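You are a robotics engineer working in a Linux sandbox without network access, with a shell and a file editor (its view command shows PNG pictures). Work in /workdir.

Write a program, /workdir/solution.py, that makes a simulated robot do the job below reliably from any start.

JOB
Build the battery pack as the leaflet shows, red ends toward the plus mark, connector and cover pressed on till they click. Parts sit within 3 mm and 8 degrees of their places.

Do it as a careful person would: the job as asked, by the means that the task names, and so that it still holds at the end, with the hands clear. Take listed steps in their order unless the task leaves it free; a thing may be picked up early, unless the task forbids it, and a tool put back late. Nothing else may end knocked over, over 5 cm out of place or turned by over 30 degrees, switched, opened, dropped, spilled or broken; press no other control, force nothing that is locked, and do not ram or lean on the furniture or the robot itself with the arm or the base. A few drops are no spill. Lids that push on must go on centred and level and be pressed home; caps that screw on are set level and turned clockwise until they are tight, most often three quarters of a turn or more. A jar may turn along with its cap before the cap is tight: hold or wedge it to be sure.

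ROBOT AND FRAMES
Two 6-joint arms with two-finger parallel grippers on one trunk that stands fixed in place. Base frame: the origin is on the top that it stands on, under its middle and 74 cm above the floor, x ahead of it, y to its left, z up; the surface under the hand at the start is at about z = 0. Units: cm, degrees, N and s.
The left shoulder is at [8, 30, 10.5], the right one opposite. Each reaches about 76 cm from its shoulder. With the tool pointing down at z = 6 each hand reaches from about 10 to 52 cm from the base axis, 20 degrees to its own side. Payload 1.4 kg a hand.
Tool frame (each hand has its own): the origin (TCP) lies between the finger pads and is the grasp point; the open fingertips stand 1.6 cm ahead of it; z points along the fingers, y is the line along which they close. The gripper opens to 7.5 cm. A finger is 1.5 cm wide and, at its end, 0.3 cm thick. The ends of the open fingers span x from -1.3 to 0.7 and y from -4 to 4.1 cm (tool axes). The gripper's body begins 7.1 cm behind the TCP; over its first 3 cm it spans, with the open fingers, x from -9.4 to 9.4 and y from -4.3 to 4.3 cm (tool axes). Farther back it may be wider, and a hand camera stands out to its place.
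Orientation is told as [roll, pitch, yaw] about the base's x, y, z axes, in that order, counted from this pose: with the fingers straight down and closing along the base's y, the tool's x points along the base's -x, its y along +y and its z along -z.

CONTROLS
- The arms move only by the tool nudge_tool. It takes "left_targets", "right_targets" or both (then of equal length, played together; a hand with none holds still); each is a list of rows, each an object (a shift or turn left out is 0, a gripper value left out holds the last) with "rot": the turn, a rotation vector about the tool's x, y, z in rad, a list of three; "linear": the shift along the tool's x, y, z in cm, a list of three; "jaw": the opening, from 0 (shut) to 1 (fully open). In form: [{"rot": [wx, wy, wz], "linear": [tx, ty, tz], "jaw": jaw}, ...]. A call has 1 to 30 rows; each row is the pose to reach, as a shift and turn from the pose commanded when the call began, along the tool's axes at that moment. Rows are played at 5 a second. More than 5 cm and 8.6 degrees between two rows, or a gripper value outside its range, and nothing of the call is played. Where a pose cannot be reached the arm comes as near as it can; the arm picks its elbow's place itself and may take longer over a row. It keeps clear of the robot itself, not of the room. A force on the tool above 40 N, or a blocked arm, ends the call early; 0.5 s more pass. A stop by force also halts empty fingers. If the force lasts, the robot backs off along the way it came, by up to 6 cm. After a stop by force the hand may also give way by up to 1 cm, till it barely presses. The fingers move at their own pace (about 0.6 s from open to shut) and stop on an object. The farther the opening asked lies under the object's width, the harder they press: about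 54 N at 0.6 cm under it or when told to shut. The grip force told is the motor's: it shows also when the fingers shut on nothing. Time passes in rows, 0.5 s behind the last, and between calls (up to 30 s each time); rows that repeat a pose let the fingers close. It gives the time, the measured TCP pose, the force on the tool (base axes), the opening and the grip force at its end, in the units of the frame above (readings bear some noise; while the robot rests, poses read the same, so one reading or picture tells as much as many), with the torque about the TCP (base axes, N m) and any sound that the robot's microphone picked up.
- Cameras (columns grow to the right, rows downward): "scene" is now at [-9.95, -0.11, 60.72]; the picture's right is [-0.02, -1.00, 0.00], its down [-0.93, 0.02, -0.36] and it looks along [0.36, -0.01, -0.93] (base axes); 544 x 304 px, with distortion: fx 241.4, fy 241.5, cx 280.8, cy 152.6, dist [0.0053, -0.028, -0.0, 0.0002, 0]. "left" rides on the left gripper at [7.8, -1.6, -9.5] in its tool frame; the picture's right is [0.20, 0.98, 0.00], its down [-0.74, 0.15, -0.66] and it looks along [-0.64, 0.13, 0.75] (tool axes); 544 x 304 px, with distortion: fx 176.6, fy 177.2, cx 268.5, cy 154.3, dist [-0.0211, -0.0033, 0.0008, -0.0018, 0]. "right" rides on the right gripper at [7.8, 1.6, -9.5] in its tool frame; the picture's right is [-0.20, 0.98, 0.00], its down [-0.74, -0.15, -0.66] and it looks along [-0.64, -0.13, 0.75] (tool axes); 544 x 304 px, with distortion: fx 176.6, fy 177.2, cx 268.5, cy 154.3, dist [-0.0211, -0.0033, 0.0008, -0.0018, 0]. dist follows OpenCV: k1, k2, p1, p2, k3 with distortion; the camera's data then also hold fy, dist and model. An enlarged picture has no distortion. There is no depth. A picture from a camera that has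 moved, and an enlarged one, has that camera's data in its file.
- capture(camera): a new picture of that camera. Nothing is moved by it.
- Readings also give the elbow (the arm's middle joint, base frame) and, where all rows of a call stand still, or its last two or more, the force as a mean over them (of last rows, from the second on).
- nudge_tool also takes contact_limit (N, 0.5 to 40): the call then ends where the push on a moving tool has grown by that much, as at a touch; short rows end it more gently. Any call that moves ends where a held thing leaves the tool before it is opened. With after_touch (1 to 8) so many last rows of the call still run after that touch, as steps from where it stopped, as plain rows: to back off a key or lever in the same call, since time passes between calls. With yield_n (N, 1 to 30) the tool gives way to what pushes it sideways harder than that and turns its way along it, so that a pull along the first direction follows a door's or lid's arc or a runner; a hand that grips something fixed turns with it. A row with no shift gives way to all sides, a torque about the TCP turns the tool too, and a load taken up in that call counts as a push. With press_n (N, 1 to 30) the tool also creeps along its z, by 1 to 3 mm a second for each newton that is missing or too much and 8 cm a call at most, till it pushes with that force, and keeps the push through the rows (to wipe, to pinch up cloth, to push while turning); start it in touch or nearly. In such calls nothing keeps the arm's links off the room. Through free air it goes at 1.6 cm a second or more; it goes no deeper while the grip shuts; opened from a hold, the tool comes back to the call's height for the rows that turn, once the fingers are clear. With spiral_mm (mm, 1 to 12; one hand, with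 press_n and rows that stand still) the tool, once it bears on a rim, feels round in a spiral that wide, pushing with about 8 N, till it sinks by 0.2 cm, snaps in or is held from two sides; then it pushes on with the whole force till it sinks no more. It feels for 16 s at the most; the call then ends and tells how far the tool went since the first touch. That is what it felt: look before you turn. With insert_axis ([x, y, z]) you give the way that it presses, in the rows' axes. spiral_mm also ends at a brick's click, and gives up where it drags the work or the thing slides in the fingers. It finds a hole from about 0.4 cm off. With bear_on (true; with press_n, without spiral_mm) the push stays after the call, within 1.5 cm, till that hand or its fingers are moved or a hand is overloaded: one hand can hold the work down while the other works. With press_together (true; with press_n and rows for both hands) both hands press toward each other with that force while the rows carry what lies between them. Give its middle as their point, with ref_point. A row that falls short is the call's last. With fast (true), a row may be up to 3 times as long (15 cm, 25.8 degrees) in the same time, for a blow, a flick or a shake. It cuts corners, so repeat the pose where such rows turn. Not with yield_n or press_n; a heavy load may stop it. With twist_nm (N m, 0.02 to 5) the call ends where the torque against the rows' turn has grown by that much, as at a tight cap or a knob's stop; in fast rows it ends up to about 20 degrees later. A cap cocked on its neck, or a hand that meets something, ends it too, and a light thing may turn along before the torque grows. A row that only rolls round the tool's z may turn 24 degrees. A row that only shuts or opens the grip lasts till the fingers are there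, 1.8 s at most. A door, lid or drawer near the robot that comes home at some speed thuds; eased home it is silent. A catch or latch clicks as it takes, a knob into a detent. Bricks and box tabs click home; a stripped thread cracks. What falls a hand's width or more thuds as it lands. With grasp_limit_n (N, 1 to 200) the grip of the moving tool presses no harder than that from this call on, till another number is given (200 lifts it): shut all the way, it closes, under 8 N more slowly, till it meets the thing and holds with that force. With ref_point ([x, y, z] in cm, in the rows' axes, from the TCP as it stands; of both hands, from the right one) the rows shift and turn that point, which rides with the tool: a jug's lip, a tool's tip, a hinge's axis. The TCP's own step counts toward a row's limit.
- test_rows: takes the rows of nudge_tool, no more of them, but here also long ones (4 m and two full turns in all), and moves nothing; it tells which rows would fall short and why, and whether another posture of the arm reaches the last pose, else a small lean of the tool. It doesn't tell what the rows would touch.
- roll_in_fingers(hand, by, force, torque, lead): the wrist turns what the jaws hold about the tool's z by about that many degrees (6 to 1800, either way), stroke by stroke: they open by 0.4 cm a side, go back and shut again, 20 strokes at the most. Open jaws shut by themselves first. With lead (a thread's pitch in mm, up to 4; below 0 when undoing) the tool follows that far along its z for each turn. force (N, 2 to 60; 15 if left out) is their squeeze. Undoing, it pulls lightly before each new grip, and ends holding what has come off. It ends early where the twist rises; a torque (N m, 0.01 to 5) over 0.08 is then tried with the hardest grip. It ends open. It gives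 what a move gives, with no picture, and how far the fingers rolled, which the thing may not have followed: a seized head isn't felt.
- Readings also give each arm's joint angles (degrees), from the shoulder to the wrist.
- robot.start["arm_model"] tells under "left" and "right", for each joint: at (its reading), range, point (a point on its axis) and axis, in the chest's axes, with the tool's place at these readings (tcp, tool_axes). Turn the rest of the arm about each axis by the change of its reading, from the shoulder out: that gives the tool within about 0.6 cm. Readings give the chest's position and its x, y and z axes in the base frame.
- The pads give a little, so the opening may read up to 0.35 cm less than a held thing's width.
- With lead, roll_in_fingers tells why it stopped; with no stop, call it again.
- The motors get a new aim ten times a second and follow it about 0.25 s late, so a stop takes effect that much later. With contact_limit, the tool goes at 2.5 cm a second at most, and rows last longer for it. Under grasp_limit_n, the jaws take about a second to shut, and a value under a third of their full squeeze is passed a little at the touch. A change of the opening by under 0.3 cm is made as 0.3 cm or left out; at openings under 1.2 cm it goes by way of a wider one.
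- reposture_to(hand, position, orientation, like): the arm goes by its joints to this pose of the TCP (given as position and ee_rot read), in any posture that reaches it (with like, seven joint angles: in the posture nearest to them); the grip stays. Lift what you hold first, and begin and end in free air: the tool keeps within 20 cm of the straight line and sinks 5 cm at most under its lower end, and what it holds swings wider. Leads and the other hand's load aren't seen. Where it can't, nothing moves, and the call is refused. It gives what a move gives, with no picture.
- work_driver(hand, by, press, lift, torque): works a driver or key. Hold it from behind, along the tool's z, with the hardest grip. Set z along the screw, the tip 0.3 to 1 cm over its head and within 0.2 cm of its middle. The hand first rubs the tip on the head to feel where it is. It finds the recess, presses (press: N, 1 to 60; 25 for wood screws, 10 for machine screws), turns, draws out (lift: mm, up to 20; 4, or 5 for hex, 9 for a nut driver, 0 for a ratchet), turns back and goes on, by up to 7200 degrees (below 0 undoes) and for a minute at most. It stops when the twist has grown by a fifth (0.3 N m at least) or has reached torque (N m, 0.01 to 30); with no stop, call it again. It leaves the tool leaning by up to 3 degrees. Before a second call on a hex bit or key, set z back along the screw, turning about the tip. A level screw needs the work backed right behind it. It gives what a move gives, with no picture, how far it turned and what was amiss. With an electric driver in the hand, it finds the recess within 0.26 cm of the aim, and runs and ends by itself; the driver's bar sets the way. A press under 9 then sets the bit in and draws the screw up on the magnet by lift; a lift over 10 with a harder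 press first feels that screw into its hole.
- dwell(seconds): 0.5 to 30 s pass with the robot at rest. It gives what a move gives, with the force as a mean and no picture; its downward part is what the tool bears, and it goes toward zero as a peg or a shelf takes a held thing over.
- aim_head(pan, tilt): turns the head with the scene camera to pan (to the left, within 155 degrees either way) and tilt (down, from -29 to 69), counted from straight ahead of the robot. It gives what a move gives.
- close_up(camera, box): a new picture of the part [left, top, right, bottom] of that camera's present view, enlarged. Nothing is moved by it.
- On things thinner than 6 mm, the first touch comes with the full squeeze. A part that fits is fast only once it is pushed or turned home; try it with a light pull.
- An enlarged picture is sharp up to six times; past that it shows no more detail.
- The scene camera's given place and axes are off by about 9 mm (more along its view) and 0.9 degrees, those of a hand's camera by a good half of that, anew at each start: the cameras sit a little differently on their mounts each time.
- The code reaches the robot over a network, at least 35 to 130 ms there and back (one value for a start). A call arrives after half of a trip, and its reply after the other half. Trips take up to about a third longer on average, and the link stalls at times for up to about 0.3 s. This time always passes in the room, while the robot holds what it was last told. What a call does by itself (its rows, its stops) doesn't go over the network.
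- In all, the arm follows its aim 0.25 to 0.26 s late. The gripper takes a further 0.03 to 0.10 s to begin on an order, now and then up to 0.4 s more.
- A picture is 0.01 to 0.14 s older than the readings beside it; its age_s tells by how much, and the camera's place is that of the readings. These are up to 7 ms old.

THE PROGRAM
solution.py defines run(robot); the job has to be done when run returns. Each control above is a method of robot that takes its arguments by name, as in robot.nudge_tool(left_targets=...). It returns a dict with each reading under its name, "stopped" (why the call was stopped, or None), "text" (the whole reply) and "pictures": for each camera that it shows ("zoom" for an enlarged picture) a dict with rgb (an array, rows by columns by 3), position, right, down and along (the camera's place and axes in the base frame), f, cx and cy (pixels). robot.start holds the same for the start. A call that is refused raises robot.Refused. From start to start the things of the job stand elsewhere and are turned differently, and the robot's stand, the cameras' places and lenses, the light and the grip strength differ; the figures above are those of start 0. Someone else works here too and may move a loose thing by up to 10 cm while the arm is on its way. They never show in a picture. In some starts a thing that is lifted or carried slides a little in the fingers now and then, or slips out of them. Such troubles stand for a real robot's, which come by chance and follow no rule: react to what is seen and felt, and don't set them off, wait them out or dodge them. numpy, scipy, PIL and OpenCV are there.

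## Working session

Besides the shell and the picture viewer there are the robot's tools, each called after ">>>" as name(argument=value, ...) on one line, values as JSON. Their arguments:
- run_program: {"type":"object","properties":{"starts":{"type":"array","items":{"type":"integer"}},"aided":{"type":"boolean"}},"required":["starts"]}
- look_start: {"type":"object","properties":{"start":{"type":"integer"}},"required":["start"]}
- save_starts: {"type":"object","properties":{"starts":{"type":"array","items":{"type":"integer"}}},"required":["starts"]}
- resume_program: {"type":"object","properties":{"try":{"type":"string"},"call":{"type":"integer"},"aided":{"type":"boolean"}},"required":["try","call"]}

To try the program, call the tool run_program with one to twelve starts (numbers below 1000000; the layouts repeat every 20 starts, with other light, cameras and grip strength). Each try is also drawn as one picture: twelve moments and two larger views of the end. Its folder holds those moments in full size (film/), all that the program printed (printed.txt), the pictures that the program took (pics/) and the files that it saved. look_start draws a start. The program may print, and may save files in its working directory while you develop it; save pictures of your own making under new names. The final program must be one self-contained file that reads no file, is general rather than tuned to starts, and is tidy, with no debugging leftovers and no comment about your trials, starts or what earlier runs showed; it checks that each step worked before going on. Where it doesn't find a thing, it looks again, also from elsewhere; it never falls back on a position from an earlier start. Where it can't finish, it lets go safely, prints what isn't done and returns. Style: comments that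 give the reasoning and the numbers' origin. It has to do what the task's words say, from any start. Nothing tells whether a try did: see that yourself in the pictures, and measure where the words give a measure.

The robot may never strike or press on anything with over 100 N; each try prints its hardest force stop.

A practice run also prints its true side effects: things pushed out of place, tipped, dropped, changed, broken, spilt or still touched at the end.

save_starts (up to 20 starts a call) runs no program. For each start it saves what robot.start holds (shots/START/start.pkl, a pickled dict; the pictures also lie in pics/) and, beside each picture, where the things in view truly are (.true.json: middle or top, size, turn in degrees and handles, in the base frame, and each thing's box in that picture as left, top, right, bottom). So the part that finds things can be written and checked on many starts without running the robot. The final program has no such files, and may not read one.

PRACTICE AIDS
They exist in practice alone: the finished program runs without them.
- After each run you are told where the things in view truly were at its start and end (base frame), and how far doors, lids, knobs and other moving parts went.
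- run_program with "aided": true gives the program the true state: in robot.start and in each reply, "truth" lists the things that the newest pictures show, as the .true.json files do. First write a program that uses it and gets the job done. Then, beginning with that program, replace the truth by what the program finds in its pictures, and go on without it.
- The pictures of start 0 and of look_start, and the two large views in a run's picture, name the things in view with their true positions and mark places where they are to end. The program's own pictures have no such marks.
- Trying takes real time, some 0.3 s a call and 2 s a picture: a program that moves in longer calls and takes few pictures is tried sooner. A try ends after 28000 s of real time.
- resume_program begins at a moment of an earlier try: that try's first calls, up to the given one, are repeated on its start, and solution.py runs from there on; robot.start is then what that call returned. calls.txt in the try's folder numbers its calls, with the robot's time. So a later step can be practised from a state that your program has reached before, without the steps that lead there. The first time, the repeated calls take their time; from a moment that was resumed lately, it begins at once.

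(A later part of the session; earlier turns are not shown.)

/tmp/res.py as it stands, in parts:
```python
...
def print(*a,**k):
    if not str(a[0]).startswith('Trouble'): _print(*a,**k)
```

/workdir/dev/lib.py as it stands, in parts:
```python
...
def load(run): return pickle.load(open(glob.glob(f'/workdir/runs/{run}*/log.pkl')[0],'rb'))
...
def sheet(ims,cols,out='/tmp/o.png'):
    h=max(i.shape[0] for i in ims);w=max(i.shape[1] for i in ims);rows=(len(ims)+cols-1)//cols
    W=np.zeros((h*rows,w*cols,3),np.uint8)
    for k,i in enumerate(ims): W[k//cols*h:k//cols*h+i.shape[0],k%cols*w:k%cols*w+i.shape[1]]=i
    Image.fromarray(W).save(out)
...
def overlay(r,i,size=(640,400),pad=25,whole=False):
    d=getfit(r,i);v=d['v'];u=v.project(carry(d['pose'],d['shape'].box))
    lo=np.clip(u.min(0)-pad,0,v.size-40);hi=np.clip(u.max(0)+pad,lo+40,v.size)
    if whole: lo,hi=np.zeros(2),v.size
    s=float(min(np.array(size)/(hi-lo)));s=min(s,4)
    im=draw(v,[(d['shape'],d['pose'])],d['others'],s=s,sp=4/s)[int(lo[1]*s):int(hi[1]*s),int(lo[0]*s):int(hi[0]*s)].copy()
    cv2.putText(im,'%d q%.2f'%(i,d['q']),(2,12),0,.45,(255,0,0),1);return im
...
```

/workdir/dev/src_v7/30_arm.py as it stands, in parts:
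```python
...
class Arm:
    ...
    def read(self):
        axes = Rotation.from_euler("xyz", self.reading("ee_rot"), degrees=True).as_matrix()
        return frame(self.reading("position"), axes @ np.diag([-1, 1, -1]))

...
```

View /workdir/start0/pics/000_scene.png

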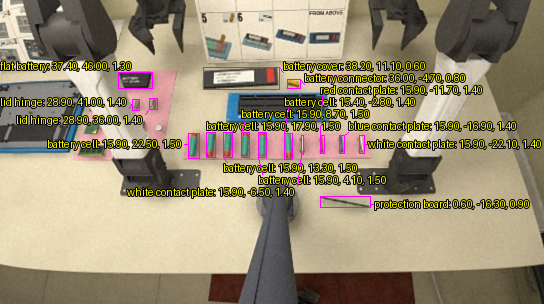

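```bash
cd /workdir && for d in runs/05[2-9]_start*0 runs/060_start*0; do s=${d##*start}; if [ $((s%20)) = 0 ] && [ -f $d/notes.txt ]; then echo "== $d $(grep -c TROUBLE $d/notes.txt)"; grep "plan .* board\|TROUBLE" $d/notes.txt | head -8 | cut -c1-150; fi; done 2>/dev/null | head -110
```

```text
== runs/052_start2000 4
[58] plan right board [-27.66 -16.18   0.9 ] grasp [ 1.88 -0.    1.8 ] [ 0.14 -0.   -0.99] seat [2.4 0.  2.1]
[61] TROUBLE the arm was stopped on its way
[76] plan left board [-27.66 -16.18   0.9 ] grasp [0.73 0.   1.79] [-0.28  0.   -0.96] seat [2.4 0.  2.1]
[86] TROUBLE the hand was stopped on its way down
[101] plan right board [-27.66 -16.18   0.9 ] grasp [ 1.88 -0.    1.8 ] [ 0.14 -0.   -0.99] seat [2.4 0.  2.1]
[103] TROUBLE the arm was stopped on its way
[118] plan left board [-27.66 -16.18   0.9 ] grasp [-1.45  0.    1.74] [-0.42  0.   -0.91] seat [2.4 0.  2.1]
[121] plan right board [-25.94  -8.33   0.9 ] grasp [-5.02  0.    1.8 ] [ 0.14 -0.   -0.99] seat [2.4 0.  2.1]
== runs/052_start3000 0
[56] plan right board [-27.47 -16.47   0.9 ] grasp [-3.77  0.    1.79] [-0.28  0.   -0.96] seat [2.4 0.  2.1]
== runs/053_start3000 4
[55] plan right board [-27.48 -16.47   0.9 ] grasp [-3.77  0.    1.79] [-0.28  0.   -0.96] seat [2.4 0.  2.1]
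[520] TROUBLE the cover doesn't sit in its seat
[540] TROUBLE the fingers didn't close on the cover
[548] TROUBLE the jig isn't to be made out
[594] TROUBLE the cover isn't where it was
== runs/053_start4000 2
[55] plan left board [-27.54 -16.33   0.9 ] grasp [0.73 0.   1.79] [-0.28  0.   -0.96] seat [2.4 0.  2.1]
[67] TROUBLE the hand was stopped on its way down
[70] TROUBLE the arm was stopped on its way
[85] plan right board [-27.53 -16.34   0.9 ] grasp [ 3.77 -0.    1.79] [ 0.28 -0.   -0.96] seat [2.4 0.  2.1]
== runs/053_start4020 1
[57] plan right board [-27.66 -16.1    0.9 ] grasp [ 1.88 -0.    1.8 ] [ 0.14 -0.   -0.99] seat [2.4 0.  2.1]
[484] TROUBLE something holds the hand off its place
== runs/053_start4040 3
[57] plan right board [-27.62 -16.27   0.9 ] grasp [-1.88  0.    1.8 ] [-0.14  0.   -0.99] seat [2.4 0.  2.1]
[60] TROUBLE the arm was stopped on its way
[75] plan left board [-27.63 -16.27   0.9 ] grasp [-0.73  0.    1.79] [ 0.28 -0.   -0.96] seat [2.4 0.  2.1]
[86] TROUBLE the hand was stopped on its way down
[90] TROUBLE the arm was stopped on its way
[105] plan right board [-27.63 -16.27   0.9 ] grasp [ 3.77 -0.    1.79] [ 0.28 -0.   -0.96] seat [2.4 0.  2.1]
== runs/053_start4060 1
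[56] plan right board [-27.52 -16.44   0.9 ] grasp [ 1.88 -0.    1.8 ] [ 0.14 -0.   -0.99] seat [2.4 0.  2.1]
[393] TROUBLE the cell isn't where it was
== runs/054_start5000 20
[56] plan right board [-27.53 -16.36   0.9 ] grasp [-1.88  0.    1.8 ] [-0.14  0.   -0.99] seat [2.4 0.  2.1]
[124] TROUBLE the board doesn't sit in its seat
[208] plan right board [  7.48 -34.04   0.9 ] grasp [-4.8   0.    1.78] [ 0.  0. -1.] seat [2.4 0.  2.1]
[660] TROUBLE the cover doesn't sit in its seat
[728] TROUBLE something holds the hand off its place
[781] TROUBLE no grasp brings the cover to its seat
[809] TROUBLE no grasp brings the cover to its seat
[837] TROUBLE no grasp brings the cover to its seat
== runs/055_start5000 20
[56] plan right board [-27.53 -16.36   0.9 ] grasp [-1.88  0.    1.8 ] [-0.14  0.   -0.99] seat [2.4 0.  2.1]
[496] TROUBLE the cover doesn't sit in its seat
[497] TROUBLE a pose is out of reach
[498] TROUBLE a pose is out of reach
[499] TROUBLE a pose is out of reach
[500] TROUBLE a pose is out of reach
[501] TROUBLE a pose is out of reach
[502] TROUBLE a pose is out of reach
== runs/056_start5000 1
[55] plan right board [-27.53 -16.36   0.9 ] grasp [-1.88  0.    1.8 ] [-0.14  0.   -0.99] seat [2.4 0.  2.1]
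[497] TROUBLE the cover doesn't sit in its seat
== runs/056_start5020 1
[56] plan right board [-27.61 -16.25   0.9 ] grasp [ 1.88 -0.    1.8 ] [ 0.14 -0.   -0.99] seat [2.4 0.  2.1]
[476] TROUBLE the cover doesn't sit in its seat
== runs/056_start5040 1
[58] plan right board [-27.69 -16.06   0.9 ] grasp [ 1.88 -0.    1.8 ] [ 0.14 -0.   -0.99] seat [2.4 0.  2.1]
[525] TROUBLE the cover doesn't sit in its seat
== runs/058_start6000 20
[58] plan right board [-27.43 -16.5    0.9 ] grasp [-3.77  0.    1.79] [-0.28  0.   -0.96] seat [2.4 0.  2.1]
[652] TROUBLE the fingers didn't close on the connector
[743] TROUBLE no connector is to be seen
[834] TROUBLE no connector is to be seen
[925] TROUBLE no connector is to be seen
[1016] TROUBLE no connector is to be seen
[1127] TROUBLE no connector is to be seen
[1238] TROUBLE no connector is to be seen
== runs/059_start6000 0
[56] plan right board [-27.43 -16.5    0.9 ] grasp [ 3.77 -0.    1.79] [ 0.28 -0.   -0.96] seat [2.4 0.  2.1]
== runs/059_start6020 0
[58] plan right board [-27.5  -16.43   0.9 ] grasp [ 3.77 -0.    1.79] [ 0.28 -0.   -0.96] seat [2.4 0.  2.1]
== runs/059_start6040 7
[57] plan right board [-27.78 -16.02   0.9 ] grasp [-1.88  0.    1.8 ] [-0.14  0.   -0.99] seat [2.4 0.  2.1]
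[60] TROUBLE the arm was stopped on its way
[75] plan left board [-27.77 -16.02   0.9 ] grasp [-0.52  0.    1.8 ] [ 0.14 -0.   -0.99] seat [2.4 0.  2.1]
[89] TROUBLE the hand was stopped on its way down
[104] plan right board [-27.77 -16.02   0.9 ] grasp [-1.88  0.    1.8 ] [-0.14  0.   -0.99] seat [2.4 0.  2.1]
[106] TROUBLE the arm was stopped on its way
[121] plan left board [-27.77 -16.02   0.9 ] grasp [-1.45  0.    1.74] [-0.42  0.   -0.91] seat [2.4 0.  2.1]
[130] TROUBLE the hand was stopped on its way down
== runs/059_start6060 0
[57] plan right board [-27.54 -16.28   0.9 ] grasp [-1.88  0.    1.8 ] [-0.14  0.   -0.99] seat [2.4 0.  2.1]
== runs/060_start6040 0
[57] plan right board [-27.78 -16.02   0.9 ] grasp [-1.88  0.    1.8 ] [-0.14  0.   -0.99] seat [2.4 0.  2.1]
== runs/060_start6080 0
[54] plan right board [-27.52 -16.3    0.9 ] grasp [ 1.88 -0.    1.8 ] [ 0.14 -0.   -0.99] seat [2.4 0.  2.1]
== runs/060_start6100 0
[57] plan right board [-27.64 -16.31   0.9 ] grasp [-1.88  0.    1.8 ] [-0.14  0.   -0.99] seat [2.4 0.  2.1]
== runs/060_start6120 0
[58] plan right board [-27.66 -16.17   0.9 ] grasp [ 1.88 -0.    1.8 ] [ 0.14 -0.   -0.99] seat [2.4 0.  2.1]
== runs/060_start6140 0
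[61] plan right board [-27.59 -16.24   0.9 ] grasp [ 1.88 -0.    1.8 ] [ 0.14 -0.   -0.99] seat [2.4 0.  2.1]
== runs/060_start6160 2
[57] plan right board [-27.63 -16.2    0.9 ] grasp [ 1.88 -0.    1.8 ] [ 0.14 -0.   -0.99] seat [2.4 0.  2.1]
[59] TROUBLE the arm was stopped on its way
[74] plan left board [-27.63 -16.2    0.9 ] grasp [0.73 0.   1.79] [-0.28  0.   -0.96] seat [2.4 0.  2.1]
[425] TROUBLE the cell isn't where it was
== runs/060_start6180 2
[57] plan left board [-27.51 -16.47   0.9 ] grasp [-0.73  0.    1.79] [ 0.28 -0.   -0.96] seat [2.4 0.  2.1]
[204] TROUBLE the board doesn't go into its seat
[237] plan left board [ 6.18 25.72  0.9 ] grasp [4.8  0.   1.78] [ 0.  0. -1.] seat [2.4 0.  2.1]
[375] TROUBLE the board doesn't go into its seat
[396] plan right board [-24.06  13.87   0.9 ] grasp [-2.92  0.    1.8 ] [ 0.14 -0.   -0.99] seat [2.4 0.  2.1]
```

```bash
cd /workdir && awk -F'[][]' '$2>=237 && $2<=375' runs/060_start6180/notes.txt | grep "load\|sighted\|last\|fit_loose\|identify" | cut -c1-150; cat dev/src/20_vision.py
```

```text
[237]    identify board [(0.39, 6.2, 25.7)]
[239]    identify board []
[239]    sighted [0.55] [ 0.68 -0.08 -0.   -0.01 -0.1  -0.49]
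[243]    last board q0.52 n84 [ 0.05  0.31  0.   -0.    0.01  1.1 ]
[249]    load q0.41 [ 0.2  -0.06  0.   -0.   -0.    0.3 ] 
[252]    load q0.38 [ 0.08  0.07  0.   -0.    0.   -0.07] FREE
[255]    load q0.33 [-0.33  0.    0.   -0.    0.   -0.  ] 
[263]    load q0.31 [-0.  0.  0. -0.  0. -0.] 
[272]    load q0.33 [ 0.01  0.    0.   -0.    0.   -0.  ] 
[280]    load q0.33 [-0.  0.  0. -0.  0. -0.] 
[289]    load q0.33 [ 0.01 -0.   -0.   -0.   -0.    0.  ] 
[301]    load q0.20 [-0.79 -0.   -0.   -0.   -0.   -0.  ] 
[303]    load q0.29 [-0.21 -0.   -0.    0.   -0.    0.  ] 
[315]    load q0.30 [ 0.23 -0.   -0.   -0.   -0.    0.  ] 
[322]    load q0.36 [-0.09 -0.   -0.   -0.   -0.    0.  ] 
[325]    load q0.27 [-0.12  0.    0.   -0.    0.   -0.  ] 
[332]    load q0.41 [-0.4 -0.  -0.   0.  -0.   0. ] 
[340]    load q0.46 [-0.3  -0.   -0.    0.    0.    0.01] 
[343]    load q0.46 [ 0.   -0.   -0.   -0.   -0.    0.01] 
[349]    load q0.49 [-0.01 -0.   -0.   -0.   -0.    0.01] 
[361]    load q0.48 [-0.   -0.   -0.   -0.   -0.    0.01] 
[364]    load q0.49 [ 0.   -0.   -0.   -0.   -0.    0.01] 

# ------------------------------------------------------------------- fitting to pictures

def camera_pose(picture):
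    """The pose of a camera in the base frame, as the robot reads it."""
    axes = np.array([picture[k] for k in ("right", "down", "along")]).T
    return frame(picture["position"], Rotation.from_matrix(axes).as_matrix())


def chroma(colour):
    """Red-green and yellow-blue content, whatever the brightness."""
    r, g, b = np.moveaxis(colour, -1, 0)
    return np.stack([r - g, (r + g) / 2 - b], -1) / ((r + g + b)[..., None] / 3 + .08)


def contrast(step):
    """A colour step with its brightness counted down: shadows change that the most."""
    return step - .5 * step.mean(-1, keepdims=True)


def table_colour(picture):
    """The table fills most of any wide picture, so the commonest bright colour is its own."""
    pixels = picture["rgb"][::3, ::3].reshape(-1, 3).astype(float)
    pixels = pixels[pixels.sum(1) > np.percentile(pixels.sum(1), 40)]
    colour, tints = np.median(pixels, 0), chroma(pixels / 255)
    for width in (.15, .08, .04, .04):
        colour = np.median(pixels[norm(tints - chroma(colour / 255), axis=1) < width], 0)
    return colour


def lens(picture):
    return np.array([[picture["f"], 0, picture["cx"]], [0, picture["f"], picture["cy"]], [0, 0, 1]])


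def stitched(tiles):
    """Enlarged pictures joined into one. Each has its own exposure, so each is made as
    bright as those before it where they overlap."""
    f = max(tile["f"] for tile in tiles)
    corners = np.array([inv(lens(tile)) @ (u, v, 1) for tile in tiles
                        for u, v in ((0, 0), np.subtract(tile["rgb"].shape[1::-1], 1))])[:, :2] * f
    cx, cy = -corners.min(0)
    size = tuple(np.ptp(corners, axis=0).astype(int) + 1)
    joined = {"f": f, "cx": cx, "cy": cy, "rgb": np.zeros((*size[::-1], 3), np.float32)}
    for tile in tiles:
        warp, rgb = (lens(joined) @ inv(lens(tile)))[:2], tile["rgb"].astype(np.float32)
        inside = cv2.warpAffine(np.ones(rgb.shape[:2]), warp, size, flags=cv2.INTER_NEAREST) > 0
        new = cv2.warpAffine(rgb, warp, size, flags=cv2.INTER_CUBIC, borderMode=cv2.BORDER_REPLICATE)
        new, old = new[inside], joined["rgb"][inside]
        fair = (np.maximum(new, old).max(1) < 250) & (np.minimum(new, old).max(1) > 10)
        joined["rgb"][inside] = new * (old[fair].sum() + 1) / (new[fair].sum() + 1)
    return joined


class View:
    """One picture without distortion, its colours divided by the table's."""

    def __init__(self, picture, white, pose):
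        self.f, self.centre = picture["f"], np.array([picture["cx"], picture["cy"]])
        self.image = (picture["rgb"] / white).astype(np.float32)
        self.size = np.array(self.image.shape[1::-1])
        self.pose = pose

    @property
    def eye(self):
        return self.pose[:3, 3]

    def rays(self, pixels):
        local = np.concatenate([(pixels - self.centre) / self.f, np.ones_like(pixels[..., :1])], -1)
        return unit(local) @ self.pose[:3, :3].T

    def project(self, points):
        local = carry(inv(self.pose), points)
        return self.f * local[..., :2] / np.maximum(local[..., 2:], 1e-3) + self.centre

    def shows(self, pixels, margin=2):
        return ((pixels > margin) & (pixels < self.size - 1 - margin)).all(-1)

    def sample(self, pixels, blur=.7):
        image = cv2.GaussianBlur(self.image, (0, 0), blur)
        pixels = pixels.astype(np.float32)
        return cv2.remap(image, pixels[..., 0], pixels[..., 1], cv2.INTER_LINEAR,
                         borderMode=cv2.BORDER_REPLICATE)


def cast_all(things, eye, rays):
    """Distance and colour at which rays first meet any of the (shape, pose) pairs."""
    depth, colour = np.full(len(rays), np.inf), np.ones((len(rays), 3))
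    for shape, pose in things:
        d, c, normal = shape.cast(pose, eye, rays)
        colour[d < depth] = lit(c, normal)[d < depth]
        depth = np.minimum(depth, d)
    return depth, colour


def outline(shape, pose, view, others, spacing):
    """Points on the edges that the view should show.

    Gives the points, the edge's normal in the picture, the colours expected before and
    behind the edge along that normal, and whether it is a crease between two seen faces.
    """
    eye = view.eye
    ends, normals = carry(pose, shape.edges[:, :2]), shape.edges[:, 2:] @ pose[:3, :3].T
    facing = np.einsum("eki,ei->ek", normals, unit(eye - ends.mean(1)))
    order = np.argsort(-facing, axis=1)
    normals = np.take_along_axis(normals, order[..., None], 1)
    crease = facing.min(1) > 0
    smooth = shape.edge_plain | (np.sum(normals[:, 0] * normals[:, 1], 1) > .9)
    wanted = (facing.max(1) > 0) & ~(crease & smooth)
    along = ends[:, 1] - ends[:, 0]
    sight = ends.mean(1) - eye
    pixels = view.f * norm(np.cross(along, unit(sight)), axis=1) / norm(sight, axis=1)
    count = np.where(wanted & (pixels > 1.5), np.clip(np.round(pixels / spacing), 1, 200), 0)
    count = count.astype(int)
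    e = np.repeat(np.arange(len(count)), count)
    share = (np.arange(len(e)) - np.repeat(np.cumsum(count) - count, count) + .5) / count[e]
    points = ends[e, 0] + along[e] * share[:, None]
    seen = view.shows(view.project(points))
    e, points = e[seen], points[seen]
    front, back, along, crease = normals[e, 0], normals[e, 1], unit(along[e]), crease[e]
    # 'out' leads across the line of sight, away from the face that is turned to the camera.
    out = unit(np.cross(points - eye, along))
    out *= np.sign(np.sum(out * (back - front * np.sum(front * back, 1)[:, None]), 1))[:, None]
    bulge = np.where(crease[:, None], unit(front + back), out)
    points = points + shape.edge_radius[e, None] * (bulge - front - back)
    distance = norm(points - eye, axis=1)
    rays = unit(points + out * (distance / view.f * .7)[:, None] - eye)
    depth, behind = cast_all(others, eye, rays)
    own_depth, *own = shape.cast(pose, eye, rays, skip=shape.owner[e])
    behind = np.where((own_depth < depth)[:, None], lit(*own, rays, behind), behind)
    shown = np.where(shape.edge_print[e, None], pose[:3, 2], front)     # a print has no sides
    before = lit(shape.edge_colour[e], shown, rays, behind)
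    behind[crease] = lit(shape.edge_colour[e], back, rays, behind)[crease]
    seen = np.minimum(depth, own_depth) > distance * (1 - 3 / view.f) - .02
    seen &= norm(behind - before, axis=1) > .12 * norm(behind + before, axis=1) / 2
    tangent = unit(view.project(points + .01 * along) - view.project(points))
    normal = tangent[:, ::-1] * (1, -1)
    side = np.sum(normal * (view.project(points + .01 * out) - view.project(points)), 1)
    return [a[seen] for a in (points, normal * np.sign(side)[:, None], before, behind, crease)]


def edge_candidates(view, pixels, normal, before, behind, reach):
    """Places along each normal (in pixels) where the picture has the expected colour step,
    each with a score from 0 to 1."""
    step = max(1., reach / 14)
    offsets = step * np.arange(-np.ceil(reach / step) - 3, np.ceil(reach / step) + 3.5)
    line = pixels[:, None] + normal[:, None] * offsets[:, None]
    aside = normal[:, None, ::-1] * (1.5, -1.5)
    strips = view.sample(np.vstack([line - aside, line, line + aside]), .7 * step)
    profile = strips.reshape(3, *line.shape[:2], 3).mean(0)
    rise = contrast(profile[:, 2:] - profile[:, :-2])
    strength = norm(rise, axis=2)
    low, mid, high = strength[:, 1:-3], strength[:, 2:-2], strength[:, 3:-1]
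    place = offsets[3:-3] + step * .5 * (low - high) / np.minimum(low - 2 * mid + high, -1e-6)
    agree = np.einsum("nki,ni->nk", unit(rise[:, 2:-2]), unit(contrast(behind - before)))
    # Under 0.012 a step is grain; from 0.05 on (a tenth of the case's grey) it is sure.
    score = ((mid >= low) & (mid > high)) * np.clip((mid - .012) / .04, 0, 1)
    score *= np.clip(agree, 0, 1) ** 3 * view.shows(line[:, 3:-3], 1)
    for side, colour in ((profile[:, 1:-5], before), (profile[:, 5:-1], behind)):
        expected = chroma(colour)[:, None]
        score *= np.exp(-.5 * (norm(chroma(side) - expected, axis=2)
                               / (.25 + .3 * norm(expected, axis=2))) ** 2)
    best = np.argsort(-score, axis=1)[:, :6]
    return np.take_along_axis(place, best, 1), np.take_along_axis(score, best, 1)


class Fit:
    """The pose of a shape in some views, found from a guess that may be off by `spread`.

    spread holds three shifts and three turns, in and about the pivot pose. `quality` is the
    share of the expected edges that were found.
    Blur and glare swell an outline, which would make a thin part seem much nearer; so that
    swelling is a seventh unknown.
    """

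    def __init__(self, shape, guess, views, others, spread, pivot=None, reaches=(10, 4, 2.5)):
        self.pivot = frame(guess[:3, 3]) if pivot is None else pivot
        self.spread = np.append(spread, .02)
        self.step, self.pose = np.zeros(7), guess
        for stage, reach in enumerate(reaches):
            found = [self.measure(shape, view, others, reach) for view in views]
            found = [f for f in found if f]
            if not found:
                self.quality = 0.
                return
            lever, place, score = (np.vstack(column) for column in zip(*found))
            self.solve(lever, place, score, reach, search=stage == 0 and reach > 5)
            self.pose = displaced(self.step[:6], self.pivot) @ guess

    def measure(self, shape, view, others, reach):
        """For each edge point: its pixels per unit of step, and its candidates."""
        points, normal, before, behind, crease = outline(shape, self.pose, view, others, 4 + reach / 5)
        if len(points) < 4:
            return None
        pixels = view.project(points)
        pivot = self.pivot @ frame(self.step[:3])
        lever = [np.sum((view.project(carry(displaced(1e-3 * axis, pivot), points)) - pixels)
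                        * normal, 1) * 1e3 for axis in np.eye(6)]
        lever.append(~crease * view.f / norm(points - view.eye, axis=1))
        pixels = pixels + normal * (lever[6] * self.step[6])[:, None]
        return np.array(lever).T, *edge_candidates(view, pixels, normal, before, behind, reach)

    def solve(self, lever, place, score, reach, search):
        """Pulls the edges to their candidates, ever more narrowly."""
        prior = np.diag(1 / self.spread ** 2)
        # Neighbouring points share their errors, so many of them count for little more.
        worth = min(1., 150 / len(lever))

        def pull(step, width):
            miss = place - (lever @ step)[:, None]
            weight = score * np.exp(-.5 * (miss / width) ** 2)
            return miss, weight, weight.sum(1)

        def merit(step, width):
            total = self.step + step
            return worth * np.log(.1 + pull(step, width)[2]).sum() - .5 * total @ prior @ total

        def settle(step, widths):
            for width in widths:
                miss, weight, total = pull(step, width)
                trust = worth * total / (total + .1) / max(width / 2, .4) ** 2
                stiffness = lever.T @ (lever * trust[:, None]) + prior
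                aim = (weight * miss).sum(1) / (total + 1e-9)
                step = step + np.linalg.solve(
                    stiffness, lever.T @ (trust * aim) - prior @ (self.step + step))
            return step

        last = max(.7, reach / 8)
        starts = [(np.zeros(7), reach / 2)]
        if search:      # a likely wrong neighbour is ruled out by trying many starting poses
            trials = np.random.default_rng(0).normal(size=(400, 7)) * self.spread
            ranked = sorted(trials, key=lambda trial: -merit(trial, reach / 5))
            starts += [(trial, reach / 4) for trial in ranked[:8]]
        results = [settle(step, np.geomspace(width, last, 10)) for step, width in starts]
        step = max(results, key=lambda result: merit(result, last))
        self.step = self.step + step
        self.quality = np.mean(pull(step, max(last, 1.))[2] > .15)
```

```bash
cd /workdir && cat dev/src/25_search.py; cat dev/lib.py; cat dev/hooks.py
```

```text
# ------------------------------------------------------------------- searching pictures

TABLE_GRID = np.moveaxis(np.mgrid[-30:16, -40:41, :1][..., 0], 0, -1).astype(float)


def ramp(value, nought, one):
    return np.clip((value - nought) / (one - nought), 0, 1)


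class Search:
    """Finds things in a view by their colours, wherever they rest on the supports."""

    def __init__(self, view, supports):
        self.view, self.supports, self.maps = view, supports, {}
        self.open = (view.image.max(2) > 0).astype(np.float32)
        image = cv2.GaussianBlur(view.image, (0, 0), .7)
        self.tint = chroma(image)
        # The light falls off in shadows and toward the picture's rim, so brightness is taken
        # from the table and the mats nearby. In blue they are alike and white stands out most.
        small = cv2.resize(image, None, fx=1 / 8, fy=1 / 8, interpolation=cv2.INTER_AREA)
        ground = np.min([norm(chroma(small) - chroma(np.array(c)), axis=2) for c in (TABLE, PINK)], 0)
        bare = ((ground < .06) & (small[..., 2] > .55)).astype(np.float32)
        sums = [cv2.GaussianBlur(a, (0, 0), view.f / 100) + 1e-3 for a in (bare * small[..., 2], bare)]
        self.bright = image[..., 2] / cv2.resize(sums[0] / sums[1], tuple(view.size))

    def hide(self, things):
        """Leaves out the parts of the picture that known things cover."""
        for shape, pose in things:
            for solid in shape.bulk:
                pixels = self.view.project(carry(pose, solid.corners))
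                if np.abs(pixels).max() < 1e4:      # all of it is in front of the camera
                    cv2.fillConvexPoly(self.open, cv2.convexHull(np.round(pixels).astype(np.int32)), 0)

    def likeness(self, colour):
        """From 0 to 1 for each pixel. Thin things mix with their ground, so half the
        colour's strength is enough where the hue is right."""
        if colour not in self.maps:
            wanted = chroma(np.array(colour, np.float32))
            if norm(wanted) > .2:
                share = self.tint @ wanted / (wanted @ wanted)
                aside = self.tint @ (wanted[::-1] * (1, -1)) / (wanted @ wanted)
                alike = ramp(share, .25, .55) * np.exp(-(aside / np.maximum(share, .25) / .35) ** 2)
            else:
                shade = (.62, .48) if colour[1] < .5 else (1.08, 1.18)
                alike = ramp(norm(self.tint - wanted, axis=2), .3, .15) * ramp(self.bright, *shade)
            self.maps[colour] = alike.astype(np.float32)
        return self.maps[colour]

    def match(self, colour, points):
        """How like the colour the points look, and whether they can be seen at all."""
        pixels = self.view.project(points).astype(np.float32)
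        return [cv2.remap(image, pixels, None, cv2.INTER_LINEAR)
                for image in (self.likeness(colour), self.open)]

    def score(self, shape, key, poses, thinning=1):
        """For each pose: the area that has its expected colour, less what fails to and
        what spills over the outline; and the same as a share of the whole."""
        points, normals, colours, area = shape.skin
        normals = normals[::thinning] @ poses[:, :3, :3].transpose(0, 2, 1)
        points, colours = carry(poses, points[::thinning]), colours[::thinning]
        facing = np.einsum("nki,ni->nk", normals, unit(self.view.eye - poses[:, :3, 3]))
        right = whole = 1e-6
        for colour in set(map(tuple, colours)) - {STEEL, DARK, OCHRE}:      # mirrors and fine lines
            own = (colours == colour).all(1)
            weight = np.maximum(facing[:, own], 0) * area * thinning
            if colour == WHITE:         # it shows grey but on upward faces
                weight *= normals[:, own, 2] > .7
            alike, seen = self.match(colour, points[:, own])
            right = right + (weight * seen * alike).sum(1)
            whole = whole + (weight * (.3 + .7 * seen)).sum(1)
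        # Of two points over each other beside the thing, one lies outside its outline.
        steps = [s for s in itertools.product(np.linspace(-1, 1, 5), repeat=2) if 1 in np.abs(s)]
        middle, half = (shape.low + shape.high) / 2, shape.size / 2 + (.45, .45, 0)
        rings = [middle + np.insert(steps, 2, level, 1) * half for level in (-1, 1)]
        spill = np.minimum(*[np.multiply(*self.match(key, carry(poses, ring))) for ring in rings])
        share = right / whole - .7 * spill.mean(1)
        return whole * (share - .35), share

    def climb(self, shape, key, pose, second=None):
        """The best pose near a rough one, by random steps that take after the best ones.
        With a search of a second view, its height and tilt are sought, too."""
        def judged(poses, thinning=1):
            return np.mean([s.score(shape, key, poses, thinning) for s in (self, second) if s], 0)

        random, length = np.random.default_rng(0), shape.size[0]
        free = np.eye(6) if second else np.eye(6)[[0, 1, 5]]
        spread = .2 + length / 8, .2 + min(shape.size[1:]) / 8, .5, 20, 60 / length, 60 / length
        scatter = np.diag(free @ spread) ** 2
        for thinning in (3,) * 7 + (1,) * 3:
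            steps = random.multivariate_normal(np.zeros(len(free)), scatter, 16 * len(free))
            merit = judged(pose @ moved(HERE, steps @ free), thinning)[0]
            best = steps[np.argsort(-merit)[:len(steps) // 6]]
            pose = pose @ moved(HERE, best.mean(0) @ free)
            scatter = .3 * scatter + .7 * best.T @ best / len(best)
        return *np.ravel(judged(pose[None])), pose

    def rested(self, shape, poses):
        """Poses moved along the line of sight till they rest on what lies under their middle."""
        middles = poses[:, :3, 3]
        under = np.max([np.where(s.clearance(p, middles * (1, 1, 0)) < .01, 2 * p[2, 3], 0)
                        for s, p in self.supports], 0)
        rays = middles - self.view.eye
        return shifted(poses, rays * ((under - shape.low[2] - middles[:, 2]) / rays[:, 2])[:, None])

    def find(self, shape, key, region):
        """Upright poses and their shares, the best first. key is the colour that gives the
        thing away; region tells which places are worth a look."""
        random, eye = np.random.default_rng(0), self.view.eye
        pixels = random.permutation(np.argwhere(self.likeness(key) * self.open > .5))[:40000]
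        rays = self.view.rays(pixels[:, ::-1].astype(float))
        rays = rays[rays[:, 2] < -.15]
        ground = eye + rays * cast_all(self.supports, eye, rays)[0][:, None]
        worth = region(ground)
        rays, ground = rays[worth], ground[worth]
        if not len(rays):
            return []
        # Each square centimetre that shows the colour gets the same number of guesses.
        _, square, count = np.unique(np.round(ground[:, :2]), axis=0, return_inverse=True,
                                     return_counts=True)
        pick = random.choice(len(rays), int(np.clip(150 * len(count), 3000, 20000)),
                             p=1 / count[square.ravel()] / len(count))
        rays, ground = rays[pick], ground[pick]
        # A guess puts a point of the thing's top on a pixel's ray, at any turn.
        points, normals, colours, _ = shape.skin
        marks = points[(colours == key).all(1) & (normals[:, 2] > .5)]
        marks = marks[random.integers(len(marks), size=len(pick))]
        height = ground[:, 2] + marks[:, 2] - shape.low[2]
        poses = (frame(eye + rays * ((height - eye[2]) / rays[:, 2])[:, None])
                 @ turn(random.uniform(0, 360, (len(pick), 1)) * Z) @ frame(-marks))
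        poses = self.rested(shape, poses)
        merit = np.concatenate([self.score(shape, key, batch, 7)[1]
                                for batch in np.array_split(poses, len(poses) // 3000 + 1)])
        enough, found, best = max(.15, merit.max() / 2), [], []
        while merit.max() >= enough and len(found) < 24:
            pose = poses[merit.argmax()]
            same = norm(poses[:, :3, 3] - pose[:3, 3], axis=1) < shape.size[0] / 3
            merit[same & (poses[:, :3, 0] @ pose[:3, 0] > .7)] = -1
            found.append(self.climb(shape, key, pose))
        for _, share, pose in sorted(found, key=lambda f: -f[0]):
            if share > .3 and all(shape.clearance(other, carry(pose, points[::10])).mean() > .5
                                  for other, _ in best):
                best.append((self.rested(shape, pose[None])[0], share))
        return sorted(best, key=lambda b: -b[1])

    def patches(self, mask, height, bridged):
        """Outlines of the large areas in a mask, as they would lie at a height."""
        mask = (mask * self.open).astype(np.uint8)
        bridged = int(bridged * self.view.f / norm(self.view.eye))
        for operation, size in ((cv2.MORPH_OPEN, 5), (cv2.MORPH_CLOSE, bridged)):
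            mask = cv2.morphologyEx(mask, operation, np.ones((size, size)))
        for contour in cv2.findContours(mask, cv2.RETR_EXTERNAL, cv2.CHAIN_APPROX_NONE)[0]:
            rays = self.view.rays(contour[:, 0].astype(float))
            yield (self.view.eye + rays * (height - self.view.eye[2]) / rays[:, 2:])[:, :2]

    def clearings(self, points):
        """How far each point of a 1 cm grid on the table lies from all that isn't bare table."""
        bare = (norm(self.tint, axis=2) < .07) & (self.bright > .75) & (self.bright < 1.12)
        bare = cv2.erode(cv2.medianBlur((bare * self.open).astype(np.uint8), 3), np.ones((7, 7)))
        seen = cv2.remap(bare, self.view.project(points).astype(np.float32), None, cv2.INTER_NEAREST)
        return cv2.distanceTransform(np.pad(seen, 1), cv2.DIST_L2, 5)[1:-1, 1:-1]

    def pads(self):
        """The pink mats that parts lie on, as boxes half a centimetre high."""
        for points in self.patches(self.likeness(PINK) > .6, .4, 3):
            middle, size, yaw = cv2.minAreaRect(points.astype(np.float32))
            if min(size) > 2 and max(size) > 8:
                yield Shape([centred((*size, .5), PINK)]), frame((*middle, .25)) @ turn(yaw * Z)

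    def leaflets(self):
        """Keep-out wedges for the white boards that stand behind the work. They are at least
        42 cm wide and 26 high and lean back by 30 degrees or more; their white begins 0.7 cm
        off the foot. Paper is bluer than the table next to it by 0.04 to 0.09."""
        tint = cv2.GaussianBlur(self.tint, (0, 0), 1.5)
        behind = self.view.project(TABLE_GRID[TABLE_GRID[:, 0, 0] > 0]).astype(np.float32)
        table = cv2.remap(tint, behind, None, cv2.INTER_NEAREST)
        tint -= np.median(table[norm(table, axis=2) < .08], 0)
        paper = (np.abs(tint[..., 0]) < .1) & (tint[..., 1] < -.028) & (self.bright > .85)
        for points in self.patches(paper, 0, 1):
            foot = np.percentile(points[:, 0], 2) - .7
            if foot > JIG.high[0] and np.ptp(points[:, 0]) > 20:
                sides = points[points[:, 0] < foot + 12, 1]
                margin = 6 + max(42 - np.ptp(sides), 0)     # the rest may lie to either side
                corners = [(foot + x, y, z) for y in (sides.min() - margin, sides.max() + margin)
                           for x, z in ((0, 0), (12, 26), (30, 26), (30, 0))]
                yield Shape([Solid(corners, WHITE)]), HERE
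import glob,os,sys,pickle,time,json
for _f in sorted(glob.glob('/workdir/dev/src/*.py')): exec(compile(open(_f).read(),_f,'exec'))
from PIL import Image
np.set_printoptions(precision=3,suppress=True,linewidth=170)
def load(run): return pickle.load(open(glob.glob(f'/workdir/runs/{run}*/log.pkl')[0],'rb'))
def bytag(log,tag,name='close_up'): return [list(e[2]['pictures'].values())[0] for e in log if e[0]==name and e[1]['tag']==tag]
def draw(view,items,others=(),s=2,g=.65,sp=2.5):
    im=np.clip(view.image/max(1.,np.percentile(view.image,99.5)),0,1)**g
    im=cv2.resize((im*255).astype(np.uint8),None,fx=s,fy=s,interpolation=cv2.INTER_CUBIC)
    cols=[(255,255,0),(255,0,255),(0,255,0),(255,0,0)]
    for i,(sh,po) in enumerate(items):
        pts=outline(sh,po,view,[o for o in list(others)+list(items) if o[1] is not po],sp)[0]
        for u in np.round((view.project(pts)+.5)*s-.5).astype(int):
            if 0<=u[0]<im.shape[1] and 0<=u[1]<im.shape[0]: im[u[1],u[0]]=cols[i%4]
    return im
def sheet(ims,cols,out='/tmp/o.png'):
    h=max(i.shape[0] for i in ims);w=max(i.shape[1] for i in ims);rows=(len(ims)+cols-1)//cols
    W=np.zeros((h*rows,w*cols,3),np.uint8)
    for k,i in enumerate(ims): W[k//cols*h:k//cols*h+i.shape[0],k%cols*w:k%cols*w+i.shape[1]]=i
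    Image.fromarray(W).save(out)
def tool(r,h='right'): return frame(r[h+'_position'],Rotation.from_euler('xyz',r[h+'_ee_rot'],degrees=True).as_matrix()@np.diag([-1,1,-1]))
def state_before(log,pic):
    "last readings before a picture"
    last={}
    for e in log:
        last={**last,**e[2]}
        if any(p is pic for p in e[2].get('pictures',{}).values()): return last
def face(view,pose,o,a,b,ra,rb,s=60,grid=1.):
    A,B=np.meshgrid(np.arange(ra[0],ra[1],1/s),np.arange(rb[1],rb[0],-1/s))
    uv=view.project(carry(pose,np.array(o)+A[...,None]*a+B[...,None]*b))
    im=(np.clip(view.sample(uv,.3)/1.3,0,1)**.7*255).astype(np.uint8).copy()
    for g in np.arange(np.ceil(ra[0]/grid)*grid,ra[1],grid):
        u=int(round((g-ra[0])*s));im[::5,min(u,im.shape[1]-1)]=(255,0,255);cv2.putText(im,'%g'%round(g,2),(u+2,12),0,.4,(255,0,0),1)
    for g in np.arange(np.ceil(rb[0]/grid)*grid,rb[1],grid):
        u=int(round((rb[1]-g)*s));im[min(u,im.shape[0]-1),::5]=(255,0,255);cv2.putText(im,'%g'%round(g,2),(2,u-2),0,.4,(255,0,0),1)
    return im
LAYOUT=CASE_AT={0:(28.6,0),1:(38.6,0),2:(38.6,5),3:(38.6,0),4:(38.6,0),5:(38.6,5),6:(38.6,5),7:(38.6,-10),8:(38.6,-10),9:(38.6,0),10:(33.6,-5),11:(33.6,0),12:(33.6,0),13:(38.6,5),14:(33.6,-5),15:(38.6,0),16:(38.6,0),17:(38.6,0),18:(38.6,10),19:(33.6,-5)}
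def survey(i):
    log=pickle.load(open('/workdir/runs/%s_start%d/log.pkl'%('011' if i<10 else '012',i),'rb'))
    whole=bytag(log,'full')[0];v=View(stitched(bytag(log,'tile'),whole),table_colour(whole),camera_pose(whole))
    return v,log
def show(im,g=.8,top=1.35): return (np.clip(im/top,0,1)**g*255).astype(np.uint8)
_S={}
def sv(i):
    if not _S: _S.update(pickle.load(open('/workdir/dev/surveys.pkl','rb')))
    im,f,c,P,tr=_S[i];return View(dict(rgb=im.astype(np.float32),f=f,cx=c[0],cy=c[1]),1.,P),list({(t['name'],round(t['centre'][1])):t for t in tr}.values())
def note(*a): print(*a)
def rundir(r): return '/workdir/runs/'+r if os.path.isdir('/workdir/runs/'+r) else sorted(glob.glob('/workdir/runs/%s*'%r))[-1]
def getshape(s):
    if isinstance(s,str): return JIG if s=='jig' else [k.forms[-(s[:2]=='ly')] for k in (BOARD,CELL,CONNECTOR,COVER,*PLATES.values()) if s.endswith(k.name)][0].shape
    return Shape([Solid(c,col,radius=r,plain=True) for c,col,r in s])
def getfit(r,i):
    d=dict(pickle.load(open(rundir(r)+'/fits.pkl','rb'))[i])
    d['v']=View(dict(rgb=cv2.imread(rundir(r)+'/v%03d.png'%d['n'])[...,::-1].astype(np.float32),f=d['f'],cx=d['c'][0],cy=d['c'][1]),160.,d['view'])
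    d['shape']=getshape(d['shape']);d['others']=[(getshape(s),p) for s,p in d['others']];return d
def overlay(r,i,size=(640,400),pad=25,whole=False):
    d=getfit(r,i);v=d['v'];u=v.project(carry(d['pose'],d['shape'].box))
    lo=np.clip(u.min(0)-pad,0,v.size-40);hi=np.clip(u.max(0)+pad,lo+40,v.size)
    if whole: lo,hi=np.zeros(2),v.size
    s=float(min(np.array(size)/(hi-lo)));s=min(s,4)
    im=draw(v,[(d['shape'],d['pose'])],d['others'],s=s,sp=4/s)[int(lo[1]*s):int(hi[1]*s),int(lo[0]*s):int(hi[0]*s)].copy()
    cv2.putText(im,'%d q%.2f'%(i,d['q']),(2,12),0,.45,(255,0,0),1);return im
def plot(series,title,w=420,h=280,grid=None):
    im=np.full((h,w,3),255,np.uint8);lo=min(np.min(s) for s in series);hi=max(np.max(s) for s in series)+1e-6
    Yp=lambda v:(h-8-(np.asarray(v)-lo)/(hi-lo)*(h-26)).astype(int)
    if grid:
        for g in np.arange(np.ceil(lo/grid)*grid,hi,grid): im[Yp(g),::3]=170
    for s,c in zip(series,[(0,0,255),(255,0,0),(0,150,0)]):
        p=np.c_[np.linspace(4,w-4,len(s)).astype(int),Yp(s)];cv2.polylines(im,[p.astype(np.int32)],False,c,1,cv2.LINE_AA)
        for q in p: cv2.circle(im,tuple(q.tolist()),1,c,-1)
    cv2.putText(im,'%s %.2f..%.2f'%(title,lo,hi),(3,12),0,.45,(0,0,0),1);return im


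# ======== dev hooks
import pickle, sys, time, traceback
np.set_printoptions(precision=2, suppress=True, linewidth=200)
_LOG=open('notes.txt','w'); _FITS=[]; _N=[0]; _T0=time.time(); _CALLS=[]
def note(*a): print('[%d]'%_N[0],*a,file=_LOG,flush=True)
def _name(shape):
    for k in (BOARD,CELL,CONNECTOR,COVER,*PLATES.values()):
        if k.shape is shape: return k.name
        if k.forms[-1].shape is shape: return 'lying '+k.name
    return 'jig' if shape is JIG or shape is BED else 'fingers'
def _tag(shape): return _name(shape) if _name(shape)!='fingers' else shape.solids
_call=Rig.call
def _c(self,name,**k):
    r=_call(self,name,**k); _N[0]+=1
    _CALLS.append((name,k,{**{a:b for a,b in r.items() if a!='pictures'},'est':[(_name(a.load.kind.shape),a.hand,a.grip) for a in getattr(self,'arms',[]) if a.load],'base':self.base[:3,3]}))
    if name not in('close_up','test_rows'):
        odd=[l for l in r['text'].split('\n') if not re.match(r'(stops so far|clock|left_|right_|chest|head pan|(left|right) joints allow)',l)]
        if odd: note('   !',name,' | '.join(odd)[:420])
    return r
Rig.call=_c
_vi=View.__init__
def _v(self,*a): _vi(self,*a); self.n=_N[0]
View.__init__=_v
_sv0=Fit.solve
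def _s(self,lever,*a,**k):
    self.count=len(lever);_sv0(self,lever,*a,**k)
Fit.solve=_s;Fit.count=0
_init=Fit.__init__; _VIEWS={}
def _i(self,shape,guess,views,others,spread,*a,**k):
    _init(self,shape,guess,views,others,spread,*a,**k)
    for v in views[::-1]:
      if not hasattr(v,'saved'):
        v.saved=1; cv2.imwrite('v%03d.png'%v.n,np.clip(v.image[...,::-1]*160,0,255).astype(np.uint8))
    _FITS.append(dict(more=[(w.n,w.f,w.centre,w.pose.copy()) for w in views[1:]],n=v.n,f=v.f,c=v.centre,view=v.pose.copy(),shape=_tag(shape),guess=guess,pose=self.pose,spread=spread,a=a,k=k,q=self.quality,
        others=[(_tag(s),p) for s,p in others],by=sys._getframe(1).f_code.co_name))
    if (self.spread[0]>.07 or _FITS[-1]['by']!='fitted') and _FITS[-1]['by'] not in('<genexpr>','fit_loose','sight_load'): note('   fit%d %s %s q%.2f n%d'%(len(_FITS)-1,_FITS[-1]['by'],_name(shape),self.quality,self.count),self.step)
Fit.__init__=_i
def _wrap(cls,name,after=None):
    f=getattr(cls,name)
    def g(self,*a,**k):
        if not after: note(name,*[getattr(x,'side',None) or x.kind.name for x in a if isinstance(x,(Arm,Part))],'t=%d'%(time.time()-_T0))
        r=f(self,*a,**k)
        if after: after(self,r,*a)
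        return r
    setattr(cls,name,g)
for _n in('meet_jig','pick','place','comb','set_down','retrieve','hand_over'): _wrap(Job,_n)
_wrap(Job,'survey',lambda s,r,*a:note('survey base',s.rig.base[:3,3],len(s.pads),len(s.leaflets),[(p.kind.name,*p.pose[:2,3].round(1).tolist()) for p in s.loose]))
_wrap(Job,'plan',lambda s,r,*a:note('plan',r[0].side,r[1].kind.name,r[1].pose[:3,3],'grasp',r[2][:3,3],r[2][:3,2],'seat' if r[3] else 'detour seat',r[4][:3,3]))
_wrap(Arm,'set_gap',lambda s,r,g,*a:note('   gap',round(g,2),'->',s.gap,s.reading('grasp_force')))
_KINDS={k.name:k for k in (BOARD,CELL,CONNECTOR,COVER,*PLATES.values())}; _SEATS=[s for st in STEPS for s in st]; _STATES={}; _RESUME=None
_ARM=('met_jig','commanded','mount','stiffness','evidence','last_joints','last_rest')
_plan=Job.plan
def _p(self,*a,**k):
    if not any(a.load for a in self.rig.arms):
        import copy
        _STATES[_N[0]]=copy.deepcopy(dict(arms=[{k:getattr(a,k) for k in _ARM} for a in self.rig.arms],base=self.rig.base,readings={k:v for k,v in self.rig.readings.items() if k!='pictures'},
          loose=[(p.kind.name,p.pose) for p in self.loose],built=[(p.kind.name,p.pose) for p in self.built],open=[_SEATS.index(s) for s in self.open],
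          pads=[(s.solids[0].corners,p) for s,p in self.pads],leaflets=[(s.solids[0].corners,p) for s,p in self.leaflets],busy=self.busy and self.busy.side,head_mount=self.head_mount,clearings=self.clearings))
    return _plan(self,*a,**k)
Job.plan=_p
_jinit=Job.__init__
def _ji(self,robot):
    if not _RESUME:
        _STATES['start']=robot.start;return _jinit(self,robot)
    S=pickle.load(open('/workdir/runs/%s/states.pkl'%_RESUME[0],'rb'));s=S[_RESUME[1]];_STATES['start']=S['start'];_N[0]=_RESUME[1];_CALLS.extend([('x',{},{})]*_N[0])
    class R:
        start=S['start']
        def __getattr__(_,n): return getattr(robot,n)
    _jinit(self,R());r=self.rig;r.readings.update(s['readings']);r.base=s['base']
    for a,d in zip(r.arms,s['arms']): a.__dict__.update({'met_jig':True,**d})
    self.loose,self.built=([Part(_KINDS[n],p) for n,p in s[k]] for k in('loose','built'));self.open=[_SEATS[i] for i in s['open']]
    self.pads=[(Shape([Solid(c,PINK)]),p) for c,p in s['pads']];self.leaflets=[(Shape([Solid(c,WHITE)]),p) for c,p in s['leaflets']]
    self.head_mount=s['head_mount'];self.clearings=s.get('clearings');self.busy={a.side:a for a in r.arms}.get(s['busy'])
Job.__init__=_ji
_survey=Job.survey
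def _sv(self):
    if _RESUME and not hasattr(self,'resumed'): self.resumed=True;return
    _survey(self)
Job.survey=_sv
_ALWAYS_FEEL=False
_ls=Job.looks_seated
def _l(self,arm,part,hand):
    r=_ls(self,arm,part,hand)
    return r and not (_ALWAYS_FEEL and not part.kind.catch)
Job.looks_seated=_l
_run=run
def run(robot):
    try: _run(robot)
    except Exception as e:
        note(traceback.format_exc()); print(repr(e))
    finally:
        note('end t=%d'%(time.time()-_T0)); pickle.dump(_CALLS,open('calls.pkl','wb')); pickle.dump(_STATES,open('states.pkl','wb')); pickle.dump([{**d,'shape':d['shape'] if isinstance(d['shape'],str) else [(s.corners,s.colour,s.radius) for s in d['shape']],'others':[(s if isinstance(s,str) else [(x.corners,x.colour,x.radius) for x in s],p) for s,p in d['others']]} for d in _FITS],open('fits.pkl','wb'))
```

```bash
cd /workdir && python3 - <<'E'
exec(open('dev/lib.py').read())
F=pickle.load(open('runs/060_start6180/fits.pkl','rb'))
idx=[i for i,f in enumerate(F) if f['n'] in(237,239,243,249,263,349) and f['shape']=='board']
print([(i,F[i]['n'],F[i]['by'],round(F[i]['q'],2)) for i in idx])
seen={}
for i in idx: seen[F[i]['n']]=i
sheet([overlay('060_start6180',i,size=(620,400),pad=60) for i in seen.values()],2)
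E
```

```text
[(214, 237, 'fit_loose', np.float64(0.83)), (215, 239, 'fit_loose', np.float64(0.55)), (216, 243, 'fit_loose', np.float64(0.52)), (217, 249, '<genexpr>', np.float64(0.41)), (218, 249, '<genexpr>', np.float64(0.45)), (229, 263, '<genexpr>', np.float64(0.39)), (230, 263, '<genexpr>', np.float64(0.31)), (277, 349, '<genexpr>', np.float64(0.54)), (278, 349, '<genexpr>', np.float64(0.49))]
```

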